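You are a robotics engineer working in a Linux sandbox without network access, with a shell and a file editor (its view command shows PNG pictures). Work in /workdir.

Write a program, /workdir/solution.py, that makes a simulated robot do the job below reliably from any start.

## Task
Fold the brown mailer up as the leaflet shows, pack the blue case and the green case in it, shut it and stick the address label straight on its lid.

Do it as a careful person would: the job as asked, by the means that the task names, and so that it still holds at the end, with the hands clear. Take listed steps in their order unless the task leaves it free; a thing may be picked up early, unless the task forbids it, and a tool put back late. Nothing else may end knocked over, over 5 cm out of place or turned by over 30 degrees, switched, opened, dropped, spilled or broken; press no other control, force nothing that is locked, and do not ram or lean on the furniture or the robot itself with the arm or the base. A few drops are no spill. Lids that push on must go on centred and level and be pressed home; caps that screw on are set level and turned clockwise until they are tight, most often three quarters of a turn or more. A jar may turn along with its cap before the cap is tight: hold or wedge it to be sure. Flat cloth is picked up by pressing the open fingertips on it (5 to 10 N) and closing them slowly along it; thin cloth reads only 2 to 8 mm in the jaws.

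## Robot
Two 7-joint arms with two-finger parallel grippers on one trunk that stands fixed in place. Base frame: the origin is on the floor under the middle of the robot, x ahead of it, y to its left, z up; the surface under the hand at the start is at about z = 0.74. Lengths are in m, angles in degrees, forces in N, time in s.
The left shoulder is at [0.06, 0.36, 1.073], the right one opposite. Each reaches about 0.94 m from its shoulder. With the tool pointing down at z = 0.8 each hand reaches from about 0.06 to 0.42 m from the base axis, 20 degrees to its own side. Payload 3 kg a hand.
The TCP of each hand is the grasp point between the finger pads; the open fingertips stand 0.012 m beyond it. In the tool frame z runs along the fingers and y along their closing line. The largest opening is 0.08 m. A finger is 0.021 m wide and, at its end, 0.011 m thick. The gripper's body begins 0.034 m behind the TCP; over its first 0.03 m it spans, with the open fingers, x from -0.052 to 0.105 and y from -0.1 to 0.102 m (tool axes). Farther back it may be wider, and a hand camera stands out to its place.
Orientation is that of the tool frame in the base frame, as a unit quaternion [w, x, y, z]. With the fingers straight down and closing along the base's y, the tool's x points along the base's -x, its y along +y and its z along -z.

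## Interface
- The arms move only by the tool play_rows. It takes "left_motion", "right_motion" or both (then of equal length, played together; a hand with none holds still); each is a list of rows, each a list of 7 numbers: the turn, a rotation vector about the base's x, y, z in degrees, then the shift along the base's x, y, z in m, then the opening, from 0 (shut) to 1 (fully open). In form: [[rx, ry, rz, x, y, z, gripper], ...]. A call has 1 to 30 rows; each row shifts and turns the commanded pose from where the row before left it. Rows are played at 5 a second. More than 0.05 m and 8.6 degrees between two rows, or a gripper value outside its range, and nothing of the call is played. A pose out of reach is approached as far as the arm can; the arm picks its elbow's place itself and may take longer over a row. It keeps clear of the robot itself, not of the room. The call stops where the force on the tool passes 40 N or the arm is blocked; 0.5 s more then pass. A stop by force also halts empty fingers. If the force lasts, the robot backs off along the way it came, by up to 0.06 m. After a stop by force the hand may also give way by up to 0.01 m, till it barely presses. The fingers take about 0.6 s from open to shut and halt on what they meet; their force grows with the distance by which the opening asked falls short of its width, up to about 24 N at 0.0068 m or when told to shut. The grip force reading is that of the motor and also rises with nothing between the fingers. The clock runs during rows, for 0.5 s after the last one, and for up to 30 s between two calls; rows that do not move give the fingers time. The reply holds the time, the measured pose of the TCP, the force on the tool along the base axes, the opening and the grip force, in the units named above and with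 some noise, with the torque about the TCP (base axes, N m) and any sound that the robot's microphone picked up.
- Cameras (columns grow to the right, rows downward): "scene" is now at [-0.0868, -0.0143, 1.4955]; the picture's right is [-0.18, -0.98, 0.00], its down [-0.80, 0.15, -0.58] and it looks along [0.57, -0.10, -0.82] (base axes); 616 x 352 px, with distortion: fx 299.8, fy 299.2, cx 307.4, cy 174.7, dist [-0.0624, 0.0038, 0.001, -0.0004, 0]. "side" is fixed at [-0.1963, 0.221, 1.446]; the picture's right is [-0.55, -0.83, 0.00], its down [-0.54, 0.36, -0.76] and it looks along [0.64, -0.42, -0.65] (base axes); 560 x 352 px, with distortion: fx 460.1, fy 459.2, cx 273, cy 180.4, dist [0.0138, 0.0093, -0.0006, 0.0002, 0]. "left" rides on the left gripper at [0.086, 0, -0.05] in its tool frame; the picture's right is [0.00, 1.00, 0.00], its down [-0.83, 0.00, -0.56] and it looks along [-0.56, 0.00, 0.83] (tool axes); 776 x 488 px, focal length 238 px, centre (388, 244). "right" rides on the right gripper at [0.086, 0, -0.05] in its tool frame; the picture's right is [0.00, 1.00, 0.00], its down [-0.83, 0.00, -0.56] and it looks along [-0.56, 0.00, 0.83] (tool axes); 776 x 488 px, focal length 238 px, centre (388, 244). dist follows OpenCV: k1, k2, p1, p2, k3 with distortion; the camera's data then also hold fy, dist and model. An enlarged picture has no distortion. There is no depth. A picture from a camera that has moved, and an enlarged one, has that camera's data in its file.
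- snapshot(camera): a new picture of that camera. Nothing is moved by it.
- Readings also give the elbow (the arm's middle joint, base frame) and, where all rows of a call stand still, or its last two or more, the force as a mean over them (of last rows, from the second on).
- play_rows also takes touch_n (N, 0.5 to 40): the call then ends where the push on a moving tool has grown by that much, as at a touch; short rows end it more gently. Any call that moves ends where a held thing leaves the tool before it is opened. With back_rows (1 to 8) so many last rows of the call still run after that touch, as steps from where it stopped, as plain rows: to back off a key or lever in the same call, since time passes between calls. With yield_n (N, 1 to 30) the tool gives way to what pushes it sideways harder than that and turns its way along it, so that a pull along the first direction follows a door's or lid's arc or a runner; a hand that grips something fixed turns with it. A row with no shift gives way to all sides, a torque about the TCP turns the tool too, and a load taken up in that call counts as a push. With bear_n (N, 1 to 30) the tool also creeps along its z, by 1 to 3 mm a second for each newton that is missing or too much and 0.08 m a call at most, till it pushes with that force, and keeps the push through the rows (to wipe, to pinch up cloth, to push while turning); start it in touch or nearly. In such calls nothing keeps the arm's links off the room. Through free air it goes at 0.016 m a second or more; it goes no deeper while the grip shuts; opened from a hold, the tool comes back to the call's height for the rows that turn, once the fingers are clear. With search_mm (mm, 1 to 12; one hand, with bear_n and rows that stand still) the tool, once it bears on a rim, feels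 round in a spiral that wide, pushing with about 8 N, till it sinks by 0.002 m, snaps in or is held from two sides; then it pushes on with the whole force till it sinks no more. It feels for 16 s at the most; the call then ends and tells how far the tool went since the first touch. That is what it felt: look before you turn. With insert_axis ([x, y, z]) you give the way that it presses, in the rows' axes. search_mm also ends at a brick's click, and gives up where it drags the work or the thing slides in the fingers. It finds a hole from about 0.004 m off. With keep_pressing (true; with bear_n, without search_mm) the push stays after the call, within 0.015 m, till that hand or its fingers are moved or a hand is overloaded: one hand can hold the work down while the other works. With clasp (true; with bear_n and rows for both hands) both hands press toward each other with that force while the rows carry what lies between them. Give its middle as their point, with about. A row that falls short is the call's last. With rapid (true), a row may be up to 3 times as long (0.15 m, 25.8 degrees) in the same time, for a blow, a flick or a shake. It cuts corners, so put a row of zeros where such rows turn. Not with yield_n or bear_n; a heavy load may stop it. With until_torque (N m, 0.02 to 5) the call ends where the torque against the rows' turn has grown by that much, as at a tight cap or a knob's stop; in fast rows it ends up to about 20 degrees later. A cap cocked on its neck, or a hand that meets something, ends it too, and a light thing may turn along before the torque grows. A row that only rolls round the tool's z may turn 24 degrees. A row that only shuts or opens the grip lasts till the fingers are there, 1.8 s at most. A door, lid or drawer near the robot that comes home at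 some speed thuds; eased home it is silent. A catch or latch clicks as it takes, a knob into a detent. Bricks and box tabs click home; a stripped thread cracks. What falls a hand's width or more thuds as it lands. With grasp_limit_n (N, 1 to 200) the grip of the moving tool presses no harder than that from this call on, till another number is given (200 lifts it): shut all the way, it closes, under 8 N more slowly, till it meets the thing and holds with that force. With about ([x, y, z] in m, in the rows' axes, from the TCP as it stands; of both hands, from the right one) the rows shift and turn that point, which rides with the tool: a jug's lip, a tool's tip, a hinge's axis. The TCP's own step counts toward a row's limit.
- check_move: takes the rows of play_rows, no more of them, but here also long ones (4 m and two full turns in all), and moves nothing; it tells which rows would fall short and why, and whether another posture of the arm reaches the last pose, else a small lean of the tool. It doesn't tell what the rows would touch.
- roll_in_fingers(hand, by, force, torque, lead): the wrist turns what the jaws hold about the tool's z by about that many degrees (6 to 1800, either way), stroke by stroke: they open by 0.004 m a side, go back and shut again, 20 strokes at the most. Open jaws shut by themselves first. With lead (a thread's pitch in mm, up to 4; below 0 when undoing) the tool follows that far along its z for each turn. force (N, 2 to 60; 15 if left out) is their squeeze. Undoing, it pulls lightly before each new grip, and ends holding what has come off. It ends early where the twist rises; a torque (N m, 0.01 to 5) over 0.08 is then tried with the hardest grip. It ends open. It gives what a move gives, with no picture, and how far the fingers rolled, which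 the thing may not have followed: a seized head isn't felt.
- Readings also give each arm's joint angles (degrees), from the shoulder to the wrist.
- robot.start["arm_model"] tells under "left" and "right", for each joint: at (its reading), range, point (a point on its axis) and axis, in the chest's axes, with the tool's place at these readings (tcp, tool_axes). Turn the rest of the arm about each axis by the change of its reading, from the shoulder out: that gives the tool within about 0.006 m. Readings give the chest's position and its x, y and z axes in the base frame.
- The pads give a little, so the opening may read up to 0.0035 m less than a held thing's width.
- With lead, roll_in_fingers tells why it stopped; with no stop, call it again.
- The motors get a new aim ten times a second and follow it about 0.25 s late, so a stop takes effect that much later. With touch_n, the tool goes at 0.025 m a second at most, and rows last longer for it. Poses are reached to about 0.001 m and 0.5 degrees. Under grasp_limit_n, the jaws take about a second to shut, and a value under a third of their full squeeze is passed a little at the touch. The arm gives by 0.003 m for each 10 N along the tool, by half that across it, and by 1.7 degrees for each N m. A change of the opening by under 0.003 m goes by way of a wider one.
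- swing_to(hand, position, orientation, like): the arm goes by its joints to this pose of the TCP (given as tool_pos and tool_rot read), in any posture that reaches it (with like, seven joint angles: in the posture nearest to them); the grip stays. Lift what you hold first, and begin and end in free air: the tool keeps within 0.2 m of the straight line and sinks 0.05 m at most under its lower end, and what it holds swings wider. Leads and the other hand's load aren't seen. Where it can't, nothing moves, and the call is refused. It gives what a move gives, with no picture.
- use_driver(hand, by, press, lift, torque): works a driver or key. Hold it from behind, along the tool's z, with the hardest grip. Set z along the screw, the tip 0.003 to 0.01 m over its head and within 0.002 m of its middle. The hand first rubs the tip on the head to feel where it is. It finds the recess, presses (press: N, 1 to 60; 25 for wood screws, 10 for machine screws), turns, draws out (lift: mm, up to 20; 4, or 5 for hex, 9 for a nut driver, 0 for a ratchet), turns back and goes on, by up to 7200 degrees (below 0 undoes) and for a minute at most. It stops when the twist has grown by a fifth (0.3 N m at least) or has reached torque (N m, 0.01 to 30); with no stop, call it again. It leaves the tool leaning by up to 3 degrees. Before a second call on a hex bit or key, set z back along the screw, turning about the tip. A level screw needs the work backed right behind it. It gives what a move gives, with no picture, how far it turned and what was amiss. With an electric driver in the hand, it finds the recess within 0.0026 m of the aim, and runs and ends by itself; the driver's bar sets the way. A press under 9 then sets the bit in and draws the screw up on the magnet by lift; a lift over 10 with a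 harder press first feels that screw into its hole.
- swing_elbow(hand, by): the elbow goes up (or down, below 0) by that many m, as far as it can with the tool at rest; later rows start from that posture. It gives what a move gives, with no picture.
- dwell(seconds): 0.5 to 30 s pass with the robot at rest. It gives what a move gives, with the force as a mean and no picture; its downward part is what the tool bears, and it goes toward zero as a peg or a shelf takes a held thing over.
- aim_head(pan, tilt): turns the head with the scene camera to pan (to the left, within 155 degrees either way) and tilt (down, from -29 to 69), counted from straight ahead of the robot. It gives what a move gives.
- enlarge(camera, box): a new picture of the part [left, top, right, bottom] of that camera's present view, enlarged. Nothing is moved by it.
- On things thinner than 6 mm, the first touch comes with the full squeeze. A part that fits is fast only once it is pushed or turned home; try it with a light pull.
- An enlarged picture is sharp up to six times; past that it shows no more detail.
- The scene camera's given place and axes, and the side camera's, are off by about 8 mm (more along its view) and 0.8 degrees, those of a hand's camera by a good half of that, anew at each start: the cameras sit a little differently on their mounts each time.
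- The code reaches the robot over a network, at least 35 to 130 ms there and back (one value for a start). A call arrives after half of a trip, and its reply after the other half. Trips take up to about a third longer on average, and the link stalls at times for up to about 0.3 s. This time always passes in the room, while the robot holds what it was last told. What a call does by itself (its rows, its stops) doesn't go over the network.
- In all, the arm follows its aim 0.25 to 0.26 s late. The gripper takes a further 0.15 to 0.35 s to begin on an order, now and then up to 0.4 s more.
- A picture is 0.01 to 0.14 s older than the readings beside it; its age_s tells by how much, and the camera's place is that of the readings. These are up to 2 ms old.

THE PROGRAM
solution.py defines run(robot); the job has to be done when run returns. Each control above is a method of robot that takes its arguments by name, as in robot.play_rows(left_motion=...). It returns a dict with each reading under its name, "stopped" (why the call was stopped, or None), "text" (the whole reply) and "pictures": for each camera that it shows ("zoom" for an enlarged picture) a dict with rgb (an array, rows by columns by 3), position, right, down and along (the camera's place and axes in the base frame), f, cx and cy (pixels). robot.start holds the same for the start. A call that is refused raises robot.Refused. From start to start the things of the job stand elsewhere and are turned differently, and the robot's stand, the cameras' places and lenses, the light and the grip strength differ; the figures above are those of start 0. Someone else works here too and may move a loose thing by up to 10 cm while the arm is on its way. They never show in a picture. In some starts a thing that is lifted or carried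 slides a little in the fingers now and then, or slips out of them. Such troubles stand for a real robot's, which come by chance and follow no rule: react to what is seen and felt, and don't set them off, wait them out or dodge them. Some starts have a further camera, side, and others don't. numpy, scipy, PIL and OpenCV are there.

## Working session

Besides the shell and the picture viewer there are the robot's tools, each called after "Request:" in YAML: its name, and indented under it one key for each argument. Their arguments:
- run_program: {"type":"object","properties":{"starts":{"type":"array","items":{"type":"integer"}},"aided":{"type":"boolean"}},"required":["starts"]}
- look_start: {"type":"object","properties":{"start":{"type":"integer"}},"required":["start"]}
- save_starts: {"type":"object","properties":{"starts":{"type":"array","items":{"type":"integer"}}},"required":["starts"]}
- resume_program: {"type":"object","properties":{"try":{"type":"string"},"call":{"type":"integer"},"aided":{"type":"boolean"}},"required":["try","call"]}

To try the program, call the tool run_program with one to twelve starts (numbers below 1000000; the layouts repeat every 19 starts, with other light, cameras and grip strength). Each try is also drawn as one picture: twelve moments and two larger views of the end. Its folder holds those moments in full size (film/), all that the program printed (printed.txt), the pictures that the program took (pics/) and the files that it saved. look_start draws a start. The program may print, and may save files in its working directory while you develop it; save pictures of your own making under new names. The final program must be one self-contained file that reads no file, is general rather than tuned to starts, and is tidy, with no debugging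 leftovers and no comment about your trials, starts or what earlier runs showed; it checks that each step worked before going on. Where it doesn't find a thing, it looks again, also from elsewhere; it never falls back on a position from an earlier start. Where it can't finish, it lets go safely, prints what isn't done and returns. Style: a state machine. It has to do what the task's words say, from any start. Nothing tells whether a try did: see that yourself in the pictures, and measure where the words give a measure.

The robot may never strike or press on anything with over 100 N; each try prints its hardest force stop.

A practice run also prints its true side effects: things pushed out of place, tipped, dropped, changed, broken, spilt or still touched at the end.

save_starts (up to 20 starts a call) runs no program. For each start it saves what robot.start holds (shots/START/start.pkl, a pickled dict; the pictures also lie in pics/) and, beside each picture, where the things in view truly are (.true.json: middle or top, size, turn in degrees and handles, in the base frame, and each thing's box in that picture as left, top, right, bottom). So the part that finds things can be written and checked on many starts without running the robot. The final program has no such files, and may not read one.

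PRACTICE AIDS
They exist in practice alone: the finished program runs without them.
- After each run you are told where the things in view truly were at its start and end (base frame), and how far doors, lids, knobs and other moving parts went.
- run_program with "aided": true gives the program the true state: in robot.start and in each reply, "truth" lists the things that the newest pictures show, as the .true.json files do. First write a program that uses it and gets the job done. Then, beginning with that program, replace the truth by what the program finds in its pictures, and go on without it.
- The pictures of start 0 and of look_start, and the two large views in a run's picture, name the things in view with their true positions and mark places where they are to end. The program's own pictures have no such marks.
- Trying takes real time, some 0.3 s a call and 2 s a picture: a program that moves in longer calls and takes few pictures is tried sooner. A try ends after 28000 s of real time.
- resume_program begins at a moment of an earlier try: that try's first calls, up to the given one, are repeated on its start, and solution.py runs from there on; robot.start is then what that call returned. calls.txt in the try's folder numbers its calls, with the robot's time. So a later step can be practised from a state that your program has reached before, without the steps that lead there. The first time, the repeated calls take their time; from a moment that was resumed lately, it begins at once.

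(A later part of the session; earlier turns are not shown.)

```bash
cd /workdir/dev; cat fold.py
```

```text
# ---------------------------------------------------------------- the blank (mm; x along the base, y toward the lid)

CARD = 3.0
HINGE_Z = CARD / 2
WALL_Y = 45.6        # front and back creases
WALL = 58.0          # height of the walls
RIM_Z = WALL + CARD
EAR_X = 80.0
SIDE_X = 83.2        # creases of the outer side walls
FLAP_X = 204.5       # ends of the side flaps
INNER_X = 76.5       # the inner walls, once rolled in
LID = 87.6
WING_X = 72.0
TUCK_Y = WALL_Y + WALL + LID
TUCK = 50.8
MIDDLE = (0, 30, 0)  # the flat blank needs least room when it turns about this point
BITE = 22.0          # how far the fingers reach past a flap's edge
CRUISE = 240.0       # height of the fingertips on the way


@dataclass
class Flap:
    """A flap of the flat blank: a point of its crease, where it points and its length."""
    name: str
    crease: np.ndarray
    outward: np.ndarray
    length: float

    def at(self, out, up):
        return self.crease + self.outward * out + UP * up

    def rim(self, angle, radius=None):
        """A point of the flap's outer face, as (out, up), with the flap bent up by that angle."""
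        radius = radius or self.length
        return radius * cos(angle) + HINGE_Z * sin(angle), HINGE_Z + radius * sin(angle) - HINGE_Z * cos(angle)


FRONT_WALL = Flap("front wall", vec(60, -WALL_Y, 0), FRONT, WALL)
TUCK_FLAP = Flap("tuck flap", vec(8, TUCK_Y, 0), BACK, TUCK)
SIDE_FLAP = Flap("side flap", vec(FLAP_X - 60, 0, 0), OUTWARD, 63)


class Folder:
    """The folding moves. A site's side tells at which end of the mailer, and with which hand, a move is made."""

    def __init__(self, hands):
        self.hands = hands
        self.cruise = CRUISE

    def travel(self, site, pose, height=0):
        """Up, over and down to a pose."""
        hands, hand = self.hands, hand_at(site.side)
        start, level = hands.aim[hand], site.origin[2] + (max(height, self.cruise) + TIP) * MM
        if start.p[2] < level - MM or start.width != pose.width:
            hands.move(hand, start.shifted(UP * max(0.0, level - start.p[2])), start.shifted(UP * max(0.0, level - start.p[2])).opened(pose.width))
        above = pose.shifted(UP * max(0.0, level - pose.p[2]))
        hands.swing(hand, above); note('travel', hand)
        hands.move(hand, pose)

    def land(self, hand, pose):
        """Comes down to just over a pose and feels for the surface."""
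        self.hands.move(hand, pose.raised(3), step=4, rest=2)
        self.hands.bear(hand, 4, rest=5, insert_axis=DOWN.tolist())

    def press(self, hand, pose, newtons):
        self.land(hand, pose)
        self.hands.bear(hand, newtons / 2, rest=2, insert_axis=DOWN.tolist())
        self.hands.bear(hand, newtons, rest=4, insert_axis=DOWN.tolist(), keep_pressing=True); note('hold', hand)

    def hold_flap(self, site):
        """Pins the blank down with two fingertips on a side flap."""
        pose = site.grip((138, 0, CARD + 4.4), leaning(OUTWARD, 30), OUTWARD, 64)
        self.travel(site, pose.raised(18), 110)
        self.press(hand_at(site.side), pose, 24)

    def hold_base(self, site):
        """Pins the flat blank down with two fingertips on its base."""
        pose = site.grip((70, 50, CARD + 4.4), leaning(OUTWARD, 30), OUTWARD, 76)
        self.travel(site, pose.raised(18), 110)
        self.press(hand_at(site.side), pose, 26)

    def hold_wall(self, site):
        """Pins the box down with two fingertips on a finished side wall."""
        self.hold_rim(site, site.grip((66, -6, RIM_Z + 7), leaning(OUTWARD, 70) * cos(9) + BACK * sin(9), leaning(OUTWARD, 160), 46))

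    def hold_corner(self, site):
        """Pins the box down at the front end of a side wall, clear of the lid's wing."""
        self.hold_rim(site, site.grip((69, -34, RIM_Z + 8), leaning(OUTWARD, 74), UP, 0))

    def hold_rim(self, site, pose):
        self.travel(site, pose.raised(15).backed(40), 130)
        self.hands.move(hand_at(site.side), pose.raised(15))
        self.press(hand_at(site.side), pose, 24)

    def let_go(self, site):
        hand = hand_at(site.side)
        pose = self.hands.aim[hand].raised(20)
        self.hands.move(hand, pose, pose.backed(50))

    def drag(self, site, places, shift, by, newtons=8, pace=3):
        """Presses shut fingertips on the flat blank at these places, and shifts and turns them about its middle."""
        hands, middle = self.hands, site.point(MIDDLE)
        poses = {hand: Site(middle + place, 0).grip((0, 0, CARD), DOWN, vec(0, 1 if hand == "left" else -1, 0), 0) for hand, place in places.items()}
        for hand, pose in poses.items():
            if np.linalg.norm(turn_between(hands.aim[hand].R, pose.R)) > 5:
                self.travel(site.facing(1 if hand == "right" else -1), pose.raised(40).shifted(pose.R[:, 0] * 60 * MM), 120)
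        hands.move_both({hand: [pose.raised(40), pose.raised(16)] for hand, pose in poses.items()})
        hands.move_both({hand: [pose.raised(3)] for hand, pose in poses.items()}, step=4, rest=2)
        hands.move_both({hand: [hands.aim[hand]] for hand in places}, rest=5, bear_n=4)
        paths = {hand: [hands.aim[hand].shifted(shift * part + turn(UP, by * part) @ place - place) for part in np.linspace(0, 1, 9)] for hand, place in places.items()}
        stopped = hands.play(paths, step=pace, bear_n=newtons); [note('dragged', hand) for hand in places]; stopped and print(stopped[:70])
        hands.move_both({hand: [hands.aim[hand].raised(40)] for hand in places})

    def raise_flap(self, site, flap, camera, newtons):
        """Stands a flat flap up by its edge with one pad, so that it stays half raised."""
        hands, hand = self.hands, hand_at(site.side)
        inward, length = site.vector(-flap.outward), flap.length
        pose = site.grip(flap.at(length + 7, 1), leaning(flap.outward, 3.6), camera, 74, flap.outward, 37)
        self.travel(site, pose.raised(17), 110)
        self.land(hand, pose)
        push = dict(bear_n=newtons, insert_axis=inward.tolist())
        hands.move(hand, hands.aim[hand].raised(GIVE * hands.force(hand)[2] + 0.5), rest=1)
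        for _ in range(4):
            before = hands.measured(hand).p
            hands.bear(hand, 3.5, rest=6, insert_axis=inward.tolist()); note('feel', hand)
            if (hands.measured(hand).p - before) @ inward < 1.2 * MM:
                break
        hands.bear(hand, 4, insert_axis=DOWN.tolist())
        hands.move(hand, hands.aim[hand], rest=4, **push); note('met', hand)
        start = hands.aim[hand]

        def arc(angle, beyond=0.0):
            radius = length + beyond
            return start.raised(radius * sin(angle)).shifted(inward * (length - radius * cos(angle)) * MM)

        hands.move(hand, *[arc(angle) for angle in (0.5, 1.2, 2.2, 3.5, 5, 7, 9, 11, 13, 16)], **push); note('lifted', hand, 'now')
        if (hands.aim[hand].p - start.p) @ inward > 9 * MM:
            raise Trouble(f"the {flap.name} slipped off the finger")
        hands.move(hand, *[arc(*stage) for stage in ((22, 0), (30, -0.5), (38, -1), (46, -1.5), (54, -2), (62, -2), (72, -2.5), (86, -3))], step=6); note('86', hand, 'now')
        hands.move(hand, arc(70, 2), arc(55, 10), arc(55, 10).raised(15), step=20)

    def pinch_upright(self, site, flap, camera):
        """Stands a creased flap up with one pad, against the other hand's hold, and pinches it."""
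        hands, hand = self.hands, hand_at(site.side)
        length = flap.length

        def pad(out, up, width=60):
            return site.grip(flap.at(out, up + 1.5), leaning(OUTWARD, 10), camera, width, flap.outward, width / 2)

        self.travel(site, pad(length + 6, 20), 90)
        hands.move(hand, pad(length + 6, 4), pad(length - 2, 4), step=5); note('pad', hand)
        hands.move(hand, *[pad(length * cos(a) - 1, length * sin(a) - low) for a, low in ((26, 14), (34, 14), (42, 14), (50, 15), (60, 18))], step=5); note('60', hand)
        hands.move(hand, *[pad(out, length - BITE, width) for out, width in ((17, 52), (13, 44), (9, 36), (6, 28), (4, 20), (3, 12), (1, 2))], step=6)
        hands.move(hand, hands.aim[hand].opened(0), rest=1); note('pinch', hand, 'now')
        if not 0.5 < hands.width(hand) < 5:
            raise Trouble(f"the {flap.name} is not between the fingers")

    def fold_back_wall(self, site):
        """Pinches the tuck and draws lid and wall far over the base, so that the wall springs back upright."""
        hands, hand = self.hands, hand_at(site.side)

        def drawn(angle, radius=WALL + LID + 1):
            lean = np.interp(angle, [70, 155], [0, LEAN])
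            reach = TUCK - BITE - HINGE_Z
            return site.grip((TUCK_FLAP.crease[0], WALL_Y + radius * cos(angle) - reach * sin(lean), HINGE_Z + radius * sin(angle) + reach * cos(lean)),
                             turn(OUTWARD, lean) @ leaning(OUTWARD, 10), OUTWARD, 0)

        self.pinch_upright(site, TUCK_FLAP, OUTWARD)
        hands.move(hand, *[drawn(a) for a in range(10, 91, 10)], step=20); note('90', hand)
        hands.move(hand, *[drawn(a) for a in (100, 110, 120, 130, 140, 150, 158)], step=20, rest=2); note('over', hand)
        hands.move(hand, *[drawn(a, WALL + LID) for a in (140, 120, 100, 84)], step=30)
        hands.move(hand, hands.aim[hand].opened(40), rest=1)
        hands.move(hand, hands.aim[hand].raised(45))

    def fold_front_wall(self, site):
        """Pushes the half-raised front wall far over the base, so that it springs back upright."""
        hands, hand = self.hands, hand_at(site.side)
        flap = FRONT_WALL

        def pad(out, up):
            return site.grip((32, -WALL_Y - 9 - out, up), leaning(FRONT, 8), FRONT, 10)

        def tip(angle, radius):
            return pad(*flap.rim(angle, radius))

        self.travel(site, pad(62, 22), 90)
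        hands.move(hand, pad(58, 10), pad(50, 13), pad(44, 21), pad(36, 28), pad(26, 35), pad(14, 40), tip(90, 42), step=8); note('90', hand)
        hands.move(hand, *[tip(a, r) for a, r in ((105, 42), (120, 42), (135, 41), (143, 40), (149, 39))], step=8, rest=2); note('over', hand)
        hands.bear(hand, 15, insert_axis=DOWN.tolist()); note('15N', hand); hands.bear(hand, 26, rest=5, insert_axis=DOWN.tolist()); note('26N', hand, 'now')
        hands.move(hand, *[tip(a, 43) for a in (135, 120, 100, 80)], pad(16, 66), step=20)

    def fold_ear(self, site, end):
        """Sweeps an ear round with one finger, then squeezes it against its wall. `end` is 1 at the back, -1 at the front."""
        hands, hand = self.hands, hand_at(site.side)
        along, wall = leaning(OUTWARD, 67), WALL_Y + 6

        def finger(x, y):
            return site.grip((EAR_X + x, end * (wall + y), 36), along, UP, 46, (0, -end, 0), (46 + FINGER) / 2)

        def jaws(x, y, width):
            return site.grip((EAR_X + x, end * (wall + y), 36), along, UP, width)

        start = finger(33, 32)
        if np.linalg.norm(turn_between(hands.aim[hand].R, start.R)) > 5:
            self.travel(site, start.backed(45), 130)
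        hands.move(hand, start.backed(45), start)
        hands.move(hand, *[finger(x, y) for x, y in EAR], step=7); note('swept', hand)
        hands.move(hand, *[jaws(-15, y, width) for y, width in ((6, 32), (1, 22), (-2, 14), (-3, 9))], rest=4); note('squeezed', hand)
        hands.move(hand, *[jaws(x, y, width) for x, y, width in ((-15, -6, 26), (-13, -10, 42), (-6, -12, 52), (10, -12, 52))], step=6)
        hands.move(hand, hands.aim[hand].backed(65))

    def roll_side(self, site):
        """Rolls a half-raised side flap over the ears with one finger and squeezes its two walls together."""
        hands, hand = self.hands, hand_at(site.side)

        def finger(x, z, width, lean):
            return site.grip((x, -6, z), leaning(OUTWARD, lean), FRONT, width, INWARD, width / 2 + FINGER)

        def behind(outer, bend, width, lean):
            """The inner finger behind the inner wall, 16 mm from its edge."""
            inner = outer + bend
            edge = vec(SIDE_X, HINGE_Z) + HINGE_Z * vec(sin(inner), -cos(inner))
            edge += sum(length * vec(cos(a), sin(a)) for length, a in ((WALL, outer), (6.7, outer + bend / 2), (59.5, inner)))
            return finger(*edge - 16 * vec(cos(inner), sin(inner)), width, lean)

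        def jaws(x, z, width):
            return site.grip((x, -6, z), DOWN, FRONT, width)

        start = len(hands.heard)
        hands.move(hand, finger(214, 75, 0, 17), finger(214, 25, 0, 17), step=25)
        hands.move(hand, *[finger(x, z, 0, 17) for x, z in ((212, 13), (199, 13), (193, 19), (186, 27), (177, 34), (166, 40))], step=8); note('behind', hand, 'now')
        hands.move(hand, *[behind(*stage) for stage in ((6, 66, 0, 22), (18, 66, 0, 22), (30, 66, 0, 22), (40, 68, 20, 25), (52, 72, 50, 25), (65, 78, 74, 26))], step=12); note('up', hand, 'now')
        hands.move(hand, *[behind(*stage) for stage in ((75, 82, 76, 27), (82, 86, 74, 28), (85, 89, 64, 28), (87, 92, 55, 27), (88, 95, 50, 25))], step=7); note('flat', hand, 'now')
        hands.move(hand, *[finger(x, z, w, lean) for x, z, w, lean in ((33, 50, 46, 19), (33, 40, 44, 12), (32, 30, 44, 5), (32, 23, 44, 0))], step=5); note('down', hand, 'now')
        hands.move(hand, *[jaws(x, 23, width) for x, width in ((68, 38), (72, 31), (75, 24), (78, 17), (79, 13), (80, 0))], rest=1); note('shut', hand, 'now')
        for newtons in (14, 20, 24, 24):
            hands.move(hand, jaws(80, 20, 14), rest=1)
            hands.bear(hand, 6, rest=4)
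            hands.bear(hand, newtons, rest=4); note('palm', hand)
            hands.move(hand, hands.aim[hand].opened(9.5), rest=2, patience=1)
            hands.move(hand, hands.aim[hand].opened(14), rest=1)
            hands.bear(hand, 23, rest=6); note('seated', hand)
            if "click" in hands.heard[start:]:
                break
        hands.move(hand, jaws(80, 23, 15), jaws(76, 23, 36), rest=1); note('opened', hand, 'now')
        hands.move(hand, jaws(66, 30, 60), jaws(62, 55, 70), jaws(62, 80, 70), step=10)

    def square_wall(self, site, end):
        """Pushes the front or back wall upright, so that its ear catches under the rolled side wall."""
        hands, hand = self.hands, hand_at(site.side)

        def finger(y):
            return site.grip((68, end * (WALL_Y + HINGE_Z + y), 36), leaning(OUTWARD, 67), UP, 60, (0, -end, 0), 30 + FINGER)

        if np.linalg.norm(turn_between(hands.aim[hand].R, finger(0).R)) > 5:
            self.travel(site, finger(28).backed(75), 130)
        hands.move(hand, finger(28).backed(75), finger(28)); note('beside', hand)
        hands.move(hand, finger(14), finger(8), step=5, rest=1); note('near', hand, 'now')
        hands.move(hand, finger(2), step=3, rest=2); note('pushed', hand, 'now')
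        hands.move(hand, finger(28), finger(28).backed(75))

    def fold_wing(self, site, crease, slope):
        """Sweeps a wing of the lid round with one finger, then squeezes it flat on the lid."""
        hands, hand = self.hands, hand_at(site.side)
        along, rest = leaning(OUTWARD, 67), crease[0] + 50 * cos(slope)

        def finger(x, y):
            return site.grip((WING_X + x, y, 104), along, UP, 56, FRONT, (56 + FINGER) / 2)

        def jaws(x, y, width):
            return site.grip((WING_X + x, y, 104), along, UP, width)

        start = finger(38, rest + 24)
        self.travel(site, start.backed(45), 170)
        hands.move(hand, start)
        hands.move(hand, finger(38, 50), *[finger(x, y) for x, y in WING[:3]], step=9); note('pushed', hand, 'now')
        hands.move(hand, *[finger(x, y) for x, y in WING[3:]], step=7); note('swept', hand, 'now')
        hands.move(hand, *[jaws(-26, y, width) for y, width in ((50, 42), (47, 28), (45, 14), (45, 0))], rest=3); note('squeezed', hand, 'now')
        hands.move(hand, *[jaws(x, y, width) for x, y, width in ((-26, 42, 26), (-22, 38, 48), (-10, 32, 70), (10, 32, 76))], step=6)
        hands.move(hand, hands.aim[hand].backed(65))

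    def lower_case(self, site, level):
        """Takes the held case into the box; the hand's body nudges the lid back."""
        hands, hand = self.hands, hand_at(site.side)

        def jaws(y, z, width=0):
            return site.grip((26, y, z), DOWN, OUTWARD, width)

        hands.move(hand, jaws(-52, 130), jaws(-52, 76), step=25, patience=0); note('before', hand)
        hands.move(hand, jaws(-2, 72), jaws(-1, 60), step=10, patience=0); note('nudged', hand, 'now')
        hands.move(hand, jaws(0, level), step=6, patience=0); note('lowered', hand, 'now')
        hands.move(hand, jaws(0, level, 59), rest=2); note('released', hand, 'now')
        hands.move(hand, jaws(-1, 72, 59), jaws(-52, 80, 59), jaws(-52, 130, 59), step=20)

    def crease_tuck(self, site, slope):
        """Pinches the tuck of the open lid and bends it forward about its crease."""
        hands, hand = self.hands, hand_at(site.side)

        def jaws(slope, lean, width=0):
            reach = TUCK - BITE
            return site.grip((36, WALL_Y + (WALL + LID) * cos(slope) - reach * sin(lean), HINGE_Z + (WALL + LID) * sin(slope) + reach * cos(lean)),
                             leaning(FRONT, lean), OUTWARD, width)

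        self.travel(site, jaws(slope, 0, 80).raised(50))
        hands.move(hand, jaws(slope, 0, 80), step=20)
        hands.move(hand, jaws(slope, 0), rest=1); note('pinch', hand, 'now')
        if not 0.5 < hands.width(hand) < 5:
            raise Trouble("the tuck flap is not between the fingers")
        taut = dict(bear_n=3, insert_axis=site.vector((0, cos(62), sin(62))).tolist())
        hands.move(hand, *[jaws(at, lean) for at, lean in zip(np.linspace(slope, 56, 10), np.linspace(0, 66, 10))], swing=4, **taut); note('bent', hand, 'now')
        hands.move(hand, jaws(64, 48), jaws(74, 40), jaws(78, 38)); note('back', hand, 'now')
        hands.move(hand, jaws(78, 38, 36), rest=1)
        hands.move(hand, hands.aim[hand].backed(45))

    def roof(self, site, back, lid, tuck, lean=None, rear=False):
        """The pose with one fingertip on the lid and one on the tuck; `back` and `lid` are the slopes of back wall and lid.

        With `lean`, only one of them touches.
        """
        def along(angle):
            return vec(0, cos(angle), sin(angle))

        ridge = vec(36, WALL_Y, HINGE_Z) + WALL * along(back) + LID * along(lid)
        behind = ridge - REAR * along(lid) + HINGE_Z * along(lid - 90)
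        before = ridge + REACH * along(lid + tuck) + HINGE_Z * along(lid + tuck - 90)
        if lean is not None:
            return site.grip(behind if rear else before, leaning(FRONT, lean), OUTWARD, 52, BACK if rear else FRONT, 26)
        return site.grip((behind + before) / 2, np.cross(behind - before, OUTWARD), OUTWARD, np.linalg.norm(behind - before))

    def tip_lid(self, site, back, lid, tuck):
        """Pushes the lid forward by its tuck and bends the tuck in, till both lie between the fingertips."""
        hands, hand = self.hands, hand_at(site.side)
        start = self.roof(site, back, lid - 8, tuck, -25)
        hands.move(hand, hands.aim[hand].raised(45).opened(52), start.raised(45), start.raised(8))
        hands.move(hand, *[self.roof(site, back, *stage) for stage in ((lid - 2, tuck, -25), (back + LAM - 8, tuck + 8, -25), (back + LAM - 2, tuck + 18, -22))], step=7); note('tipped', hand, 'now')
        hands.move(hand, *[self.roof(site, back, back + LAM, *stage) for stage in ((76, -16), (87, -8), (97, 0), (107, 4))], step=5, swing=4); note('bent', hand, 'now')
        hands.move(hand, self.roof(site, back, back + LAM, 110), self.roof(site, back, back + LAM + 3, ROOF), rest=2); note('roof', hand, 'now')

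    def tuck_in(self, site, back):
        """Takes the lid down till the tuck is behind the front wall, then presses it home."""
        hands, hand = self.hands, hand_at(site.side)
        hands.move(hand, *[self.roof(site, back, lid, ROOF) for lid in np.linspace(back + LAM + 3, 144, 8)], step=5, swing=3); note('146', hand, 'now')
        hands.move(hand, *[self.roof(site, back, lid, ROOF) for lid in (150, 155)], step=4, swing=3); note('in', hand, 'now')
        hands.move(hand, *[self.roof(site, back, lid, 90, lean, True) for lid, lean in ((158, 30), (162, 18), (168, 3), (173, -6), (178, -12))], step=4, swing=3); note('178', hand, 'now')
        hands.bear(hand, 8, rest=8, insert_axis=DOWN.tolist()); note('home', hand, 'now')
        hands.move(hand, hands.aim[hand].raised(15), step=4)
        hands.move(hand, hands.aim[hand].raised(60))
WING=((38,30),(37,12),(33,0),(22,-4),(8,-2),(-8,4),(-19,14),(-26,22))
EAR=((33,12),(32,2),(29,-6),(23,-13),(15,-18),(6,-19),(-4,-18),(-15,-15))
LEAN=10
ROOF=126
REACH=33
REAR=28
LAM=28
```

```bash
cd /workdir/dev; cat pipe.py dbg.py e31.py mk.sh t.py
```

```text
LEAN=10
def ang(n): return D.T.get('brown mailer '+n,{}).get('now',0)
def hold(H,F,side,wall='flap'):
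    h=hand_at(side)
    if getattr(D,'held',None)==(h,wall):
        if H.force(h)[2]>12: return
        print('REHOLD',H.force(h)); H.move(h,H.aim[h].raised(25))
    getattr(F,'hold_'+wall)(here(side)); D.held=(h,wall)
def step(H,F,name,f,side,*a,wall='flap',ok=lambda:True,n=2,look='now'):
    h=hand_at(side)
    for k in range(n):
        hold(H,F,-side,wall)
        try:
            f(here(side),*a); note(name,h,look)
            if ok(): return
        except Trouble as e:
            print('RETRY',str(e)[:260]); H.move(h,H.aim[h].opened(max(H.aim[h].width,H.width(h)+6))); H.move(h,H.aim[h].backed(30))
    raise Trouble(name+' failed')
def side(H,F,s,wall):
    n='left' if s<0 else 'right'
    step(H,F,'RAISE',F.raise_flap,s,SIDE_FLAP,FRONT,4,wall=wall,n=3,ok=lambda:ang(n+' wall top')+ang(n+' inner wall')+ang(n+' outer wall')>18)
    step(H,F,'ROLL',F.roll_side,s,wall=wall,n=1,look=True)
def move_case(H,F,c,yaw,to,yaw2):
    S=Site(vec(*c,.74),wrap(yaw,180),-1); cam=S.components(vec(-1,1,0)); cam=vec(np.sign(cam[0]),0,0)
    p=S.grip((0,0,4),DOWN,cam,80); F.travel(S,p.raised(30),100); H.move('left',p,step=10); H.move('left',p.opened(0),rest=2); note('case','left')
    q=Site(vec(*to,.74),yaw2,-1).grip((0,0,5),DOWN,cam,0); H.move('left',p.opened(0).raised(35),q.raised(35),q.raised(15),patience=0,step=25); H.move('left',q,step=5); H.move('left',q.opened(80)); H.move('left',q.opened(80).raised(100))
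def arrange(H,F,goal,trials):
    for k in range(9):
        S=here(); d=goal.point(MIDDLE)-S.point(MIDDLE); a=wrap(goal.yaw-S.yaw); n,pace=trials[k%len(trials)]
        if np.linalg.norm(d)<.015 and abs(a)<5: break
        if np.linalg.norm(d)>.06: by=0; shift=d/.75; F.drag(S,{'right':-unit(d)*.03},shift,0,n,pace)
        else:
            by=np.clip(a/.75,-80,80); u=turn(UP,-by/2)@vec(0,.105,0); shift=d/.75
            F.drag(S,{'left':u,'right':-u},shift,by,n,pace)
        T=here(); print('DRAG',n,pace,'hand',shift*1000,by,'card',(T.point(MIDDLE)-S.point(MIDDLE))*1000,wrap(T.yaw-S.yaw),'t',H.reply['clock'])
def walls(H,F,S):
    step(H,F,'RAISE',F.raise_flap,1,FRONT_WALL,OUTWARD,7,wall='base',n=4,ok=lambda:ang('front wall')>24)
    F.let_go(S.facing(-1))
    step(H,F,'RAISE',F.raise_flap,1,TUCK_FLAP,OUTWARD,7,n=4,ok=lambda:ang('tuck flap')>18)
    step(H,F,'BACK',F.fold_back_wall,1)
    step(H,F,'FRONT',F.fold_front_wall,1)
    for end,n in((-1,'front'),(1,'back')): step(H,F,'EAR',F.fold_ear,1,end,ok=lambda:ang('right %s ear'%n)>60 or ang('right %s ear'%n)==0)
    F.let_go(S.facing(-1))
    for end,n in((-1,'front'),(1,'back')): step(H,F,'EAR',F.fold_ear,-1,end,ok=lambda:ang('left %s ear'%n)>60 or ang('left %s ear'%n)==0)
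    side(H,F,-1,'flap')
    F.let_go(S.facing(1))
    side(H,F,1,'wall')
    F.let_go(S.facing(-1)); note('END','right',True)
def shape(what='shape'):
    S=here(); Z={}
    for at in ((0,60,60),(0,80,165)):
        zoom(S.point(at),.035); Z.update({t['name']:t for t in D.Z})
    D.T.update(Z)
    print(what,'t=%.0f'%D.H.reply['clock'],' '.join('%s=%.0f'%(short(t['name']),t['now']) for t in Z.values() if 'now' in t),'site',S.origin*1000,'%.1f'%S.yaw)
    b=ang('back wall'); return b,b+ang('lid')
def wing(H,F,s):
    hold(H,F,-s,'wall'); b,l=shape()
    F.fold_wing(here(s),vec(WALL_Y+WALL*cos(b),HINGE_Z+WALL*sin(b)),l); shape('WING')
def pack(H,F,level):
    c=D.cases.pop(0)
    S=Site(vec(*c['centre'][:2],.74),wrap(c['yaw']+90,180)-90,-1)
    p=S.grip((22,0,6),DOWN,OUTWARD,80); F.travel(S,p.raised(30),230); H.move('left',p,step=10); H.move('left',p.opened(0),rest=2); note('case','left')
    B=here(-1); H.move('left',p.opened(0).raised(130),B.grip((130,-52,136),DOWN,OUTWARD,0),patience=0,step=25)
    F.lower_case(B,level); print([(B.local(vec(*t['centre'])),round(wrap(t['yaw']-B.yaw,180)),t['tilt']) for t in truth('left') if t['name']=='case']); shape('PACKED')
def guard(H,f,*a):
    try: f(*a); return True
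    except (Trouble,H.robot.Refused) as e:
        print('FAILED',f.__name__,str(e)[:300]); note('trouble','left'); note('trouble','right',True)
def close(H,F):
    hold(H,F,-1,'corner'); b,l=shape()
    F.crease_tuck(here(),np.degrees(np.arctan2(WALL*sin(b)+LID*sin(l),WALL*cos(b)+LID*cos(l)))); b,l=shape('CREASED')
    S=here(); F.tip_lid(S,b,l,ang('tuck flap')); F.let_go(S.facing(-1)); note('free','right',True); F.tuck_in(S,b); shape('CLOSED')


np.set_printoptions(precision=1,suppress=True,linewidth=220)
class D: pass
def short(n): return {'lid':'lid','tuck flap':'tuck'}.get(n[13:],''.join(w[0] for w in n[13:].split()))
def truth(cam=None):
    R=D.H.robot
    if type(R).__name__=='Mock': T=R.truth()
    else:
        T=D.H.reply.get('truth') or []
        if cam: T=R.snapshot(camera=cam).get('truth') or []
    for t in T: D.T[t['name']+(str(round(t['centre'][1],1)) if t['name']=='case' else '')]=t
    return T
def locate(cam='scene'):
    T={t['name']:t for t in truth(cam)}; t=T.get('brown mailer') or D.T['brown mailer']; c=vec(*t['centre']); yaw=t['yaw']
    for k in('outer wall','inner wall'):
        if 'brown mailer left '+k in T and 'brown mailer right '+k in T and 'pivot' in T['brown mailer left '+k] and not t.get('exact'):
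            d=vec(*T['brown mailer right '+k]['pivot'])-T['brown mailer left '+k]['pivot']; yaw=(yaw+np.degrees(np.arctan2(d[1],d[0])))/2
    D.S=Site(vec(c[0],c[1],.74),yaw); return D.S
def note(what,hand=None,look=False):
    H=D.H; S=D.S; s='%-8s t=%.0f'%(what,H.reply['clock'])
    if hand:
        m=H.measured(hand); s+=' %s p%s e%s F%s T%s w%.1f'%(hand[0],S.local(m.p),S.components(m.p-H.aim[hand].p)*1000,S.components(H.force(hand)),S.components(H.torque(hand))*100,H.width(hand))
        if what=='travel': s+=' q%s elbow%s'%(np.round(H.reply[hand+'_joint angles']).astype(int),np.round(np.array(H.reply.get(hand+'_elbow',0))*100))
    snd=[l for l in H.heard[getattr(D,'n',0):].split('\n') if 'sound' in l or 'click' in l or 'left the' in l]; D.n=len(H.heard)
    if type(H.robot).__name__=='Mock':
        if look: H.robot.log(what)
        return
    print(s,snd or '',end='' if look else '\n')
    if look:
        if look is True and D.pics: zoom()
        T=truth(look if look in HANDS else hand if (D.cam or look=='now') and hand else None)
        if look is True and D.pics: T=T+D.Z
        T=T+[dict(name='brown mailer B W',now=bw_of(t,T)) for t in T if t['name'].endswith('back ear') and t['now']>80 and any(u['name']=='brown mailer' for u in T)][:1]
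        print(' |',' '.join('%s=%.0f'%kv for kv in {short(t['name']):t['now'] for t in T if 'now' in t and abs(t['now'])>1}.items()),*['@%s %.0f %.0f'%(S.local(vec(*t['centre'])).round(),wrap(t['yaw']-S.yaw),t['tilt']) for t in T if t['name']=='brown mailer'][-1:])
def zoom(P=None,size=.2,cam='scene'):
    if type(D.H.robot).__name__=='Mock': return
    R=D.H.robot; c=D.cams.get(cam) or D.cams.setdefault(cam,R.snapshot(camera=cam)['pictures'][cam])
    d=(D.S.point((0,20,40)) if P is None else P)-c['position']; z=d@c['along']; u=c['f']*(d@c['right'])/z+c['cx']; v=c['f']*(d@c['down'])/z+c['cy']
    Hh,W=c['rgb'].shape[:2]; w=c['f']*size/z; h=w*Hh/W
    D.Z=R.enlarge(camera=cam,box=[int(max(0,u-w)),int(max(0,v-h)),int(min(W,u+w)),int(min(Hh,v+h))]).get('truth') or []
MODEL={'left': {'at': [20.43, -3.72, 5.09, 125.94, 0.39, 57.77, 25.32], 'range': [[-164.0, 164.0], [-99.0, 99.0], [-164.0, 164.0], [6.0, 174.0], [-164.0, 164.0], [-33.0, 179.0], [-209.0, 119.0]], 'point': [[0.06, 0.36, 0.0], [0.06, 0.36, 0.0], [0.0408, 0.3672, 0.3153], [0.1151, 0.3317, 0.3207], [0.4483, 0.1735, 0.1856], [0.4483, 0.1735, 0.1856], [0.5278, 0.1359, 0.0786]], 'axis': [[0.0, 0.0, -1.0], [0.3491, 0.9371, 0.0], [0.0608, -0.0227, -0.9979], [0.4307, 0.9025, 0.0058], [-0.7647, 0.3615, 0.5334], [0.4274, 0.9041, 0.0], [0.0, 0.0, 1.0]], 'slides': [False, False, False, False, False, False, False], 'tcp': [0.5278, 0.1359, -0.0214], 'tool_axes': [[-1.0, -0.0003, 0.0], [-0.0003, 1.0, 0.0], [0.0, 0.0, -1.0]]}, 'right': {'at': [3.0, -0.87, 0.99, 130.07, 0.02, 50.8, 3.96], 'range': [[-164.0, 164.0], [-99.0, 99.0], [-164.0, 164.0], [6.0, 174.0], [-164.0, 164.0], [-33.0, 179.0], [-209.0, 119.0]], 'point': [[0.06, -0.36, 0.0], [0.06, -0.36, 0.0], [0.0552, -0.3603, 0.316], [0.1375, -0.3545, 0.3172], [0.4864, -0.3302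, 0.1385], [0.4864, -0.3302, 0.1385], [0.5742, -0.3241, 0.0315]], 'axis': [[0.0, 0.0, 1.0], [-0.0524, 0.9986, 0.0], [-0.0152, -0.0008, 0.9999], [-0.0696, 0.9976, -0.0003], [0.7731, 0.0538, -0.632], [-0.0694, 0.9976, 0.0], [0.0001, 0.0, -1.0]], 'slides': [False, False, False, False, False, False, False], 'tcp': [0.5742, -0.3241, -0.0685], 'tool_axes': [[-1.0, -0.0003, -0.0001], [-0.0003, 1.0, 0.0], [0.0001, 0.0, -1.0]]}}
def run(robot):
    robot.start.setdefault('arm_model',MODEL)
    D.T={}; D.cams={}; D.Z=[]; D.pics=True; D.cam=False; D.H=Hands(robot); D.F=Folder(D.H); locate('scene')
    try: main(D.H,D.F,D.S)
    except (Trouble,robot.Refused) as e:
        print('TROUBLE',e,[l[:200] for l in D.H.reply['text'].split('\n') if not l.startswith(('clock','left_','right_','chest','head'))]); note('trouble','left'); note('trouble','right',True)
def here(side=1): truth('right' if side>0 else 'left'); return locate('scene').facing(side)
def tries(H,f,side,*a,n=4):
    for k in range(n):
        try: return f(here(side),*a)
        except Trouble as e:
            print('RETRY',str(e)[:260]); h=hand_at(side)
            if k==n-1: raise
            H.move(h,H.aim[h].opened(max(H.aim[h].width,H.width(h)+6))); H.move(h,H.aim[h].raised(30))
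LEAN=10
def crease(H,F,flap,side=1,least=22):
    for k in range(7):
        try: tries(H,F.rock_flap,side,flap,OUTWARD,n=1)
        except Trouble: h=hand_at(side); H.move(h,H.aim[h].raised(25),grasp_limit_n=200)
        truth(hand_at(side)) if 'brown mailer '+flap.name not in D.T else 0
        if D.T.get('brown mailer '+flap.name,{}).get('now',0)>=least: return
def probe(hand,site):
    H=D.H; R=H.robot
    if not hasattr(R,'check_move') or getattr(D,'probed',None)==hand: return
    D.probed=hand; o=HANDS[hand=='left']; print('GAP now',H.arms[hand].gap(H.joints(hand),H.arms[o],H.joints(o)))
    try: print('PROBE',R.check_move(**{hand+'_motion':[[0,0,0,*(site.vector(INWARD)*.01),H.aim[hand].width/80]]*10})['text'][:500])
    except R.Refused as e: print('PROBE refused',str(e)[:400])
def bw_of(t,T):
    b=[u for u in T if u['name']=='brown mailer'][-1]; y=Site(vec(*b['centre']),b['yaw']).local(vec(*t['centre']))[1]
    th=np.linspace(-10,60,71); return 90-np.interp(y,45.6-20.5*cos(th)+29.6*sin(th),th)
def lab(what,cam='right'):
    T=[t for t in truth(cam) if t['name']=='address label']; note(what,'right'); print('   ',T)
def main(H,F,S):
    t=D.T['address label']; L=Site(vec(*t['centre'][:2],.74),t['yaw']); arm=H.arms['right']; k=int(np.argmin([abs(t['centre'][0]-x) for x in(.65,.625,.416)]))
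    arm.wall=(-.60,-.515,-.58)[k]; depth=(12,10,14)[k]; grip=(200,8,200)[k]
    def jaws(S,y,z,pitch,swing,w):
        n=vec(0,sin(pitch),cos(pitch)); a=turn(n,swing)@vec(0,cos(pitch),-sin(pitch)); c=np.cross(n,a)
        return S.grip((0,y,z),a,-c*np.sign(c[0]),w)
    for sw in(0,-15,-30,-40):
        p=jaws(L,-33+depth,75,50,sw,30); c,q=arm.posture(p); b,rad=arm.balls(q); gap=(b[:,1]-rad).min()-arm.wall
        if gap>.015 and c<1.5: break
    print('swing',sw,gap,c)
    F.travel(L,jaws(L,-55,100,50,sw,30)); lab('hover')
    H.move('right',jaws(L,-50,75,50,sw,30),p,step=8,rest=2); lab('at'); zoom(L.point((0,0,75)),.08)
    H.move('right',p.opened(0),rest=3,patience=0,grasp_limit_n=grip); lab('shut'); zoom(L.point((0,0,75)),.08)
    for dy,dz in((2,10),(5,22),(8,36),(8,60)):
        print(H.play({'right':[jaws(L,-33+depth+dy,75+dz,50,sw,0)]},step=4,patience=0)); lab('peel')
    zoom(L.point((0,0,110)),.08)
    B=Site(S.point(MIDDLE),-90); n=66-depth
    H.move('right',H.aim['right'].raised(40),jaws(B,0,170,64,0,0),patience=0,step=25); lab('over')
    H.move('right',jaws(B,0,3+n*sin(64)+8,64,0,0),step=15,patience=0); lab('near'); zoom(B.point((0,20,20)),.08)
    for a in(55,35,12):
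        print(H.play({'right':[jaws(B,n*cos(64)-n*cos(a),3+n*sin(a),64,0,0)]},step=4,patience=0)); lab('lay'); zoom(B.point((0,20,20)),.08)
    H.move('right',H.aim['right'].raised(5).opened(14),rest=2); lab('open'); zoom(B.point((0,20,20)),.08)
    H.move('right',H.aim['right'].shifted(vec(-.025,0,0)),step=3); lab('back')
    H.move('right',H.aim['right'].raised(50)); lab('up'); zoom(B.point((0,0,20)),.08)
#!/bin/bash
cd /workdir/dev; cat core.py kin.py fold.py dbg.py "$@" > ../solution.py
python /workdir/dev/stub.py
"""harness: exec library + mock; call setup(...)"""
import sys; sys.path.insert(0,'/workdir/dev')
from mock import Mock
exec(''.join(open('/workdir/dev/'+f).read() for f in('core.py','kin.py','fold.py','dbg.py')))
QUIET=[False]
def note(what,hand=None,look=False):
    if look and not QUIET[0]: D.H.robot.log(what)
def setup(err=(0,0,0),zerr=0,**kw):
    r=Mock(c=(.5,0),yaw=-90,edge=.2,**kw); D.T={}; D.H=Hands(r); D.F=Folder(D.H); D.err=err; D.zerr=zerr; return r,D.H,D.F
def here(side=1):
    S=locate(); return Site(S.point((D.err[0],D.err[1],D.zerr)),S.yaw+D.err[2],side)
def par(f,jobs):
    import multiprocessing as mp,io,contextlib
    global _w
    def _w(j):
        o=io.StringIO()
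        with contextlib.redirect_stdout(o):
            try: f(*j)
            except Trouble as e: print('TROUBLE',e); D.H.robot.log('x')
        return '%s %s'%(j,o.getvalue())
    with mp.Pool(2) as p:
        for s in p.imap(_w,jobs): print(s,end='',flush=True)

import io,contextlib,re
def boxed(err=(0,0,0),packed=False,cases=(),now={},**sets):
    S=dict(fw=74,bw=72,lid=8,tuck=-8,rfe=88,lfe=88,rbe=88,lbe=88,row=47,low=47,rwt=47,lwt=47,riw=58,liw=58); S.update(sets)
    r,H,F=setup(err,sets=S,now=dict(fw=84,row=89.5,low=89.5,rwt=90,lwt=90,riw=90.5,liw=90.5,**now),cases=[(.504,0,.7512,-90),(.504,0,.7674,-90)] if packed else cases)
    log=r.log
    def short(t):
        o=io.StringIO()
        with contextlib.redirect_stdout(o): log(t)
        print(re.sub(r' ([lr]([fb]e|ow|wt|iw))=\S+|latch','',o.getvalue()),end='')
    r.log=short; return r,H,F
def shape(): return D.H.robot.ang()
```

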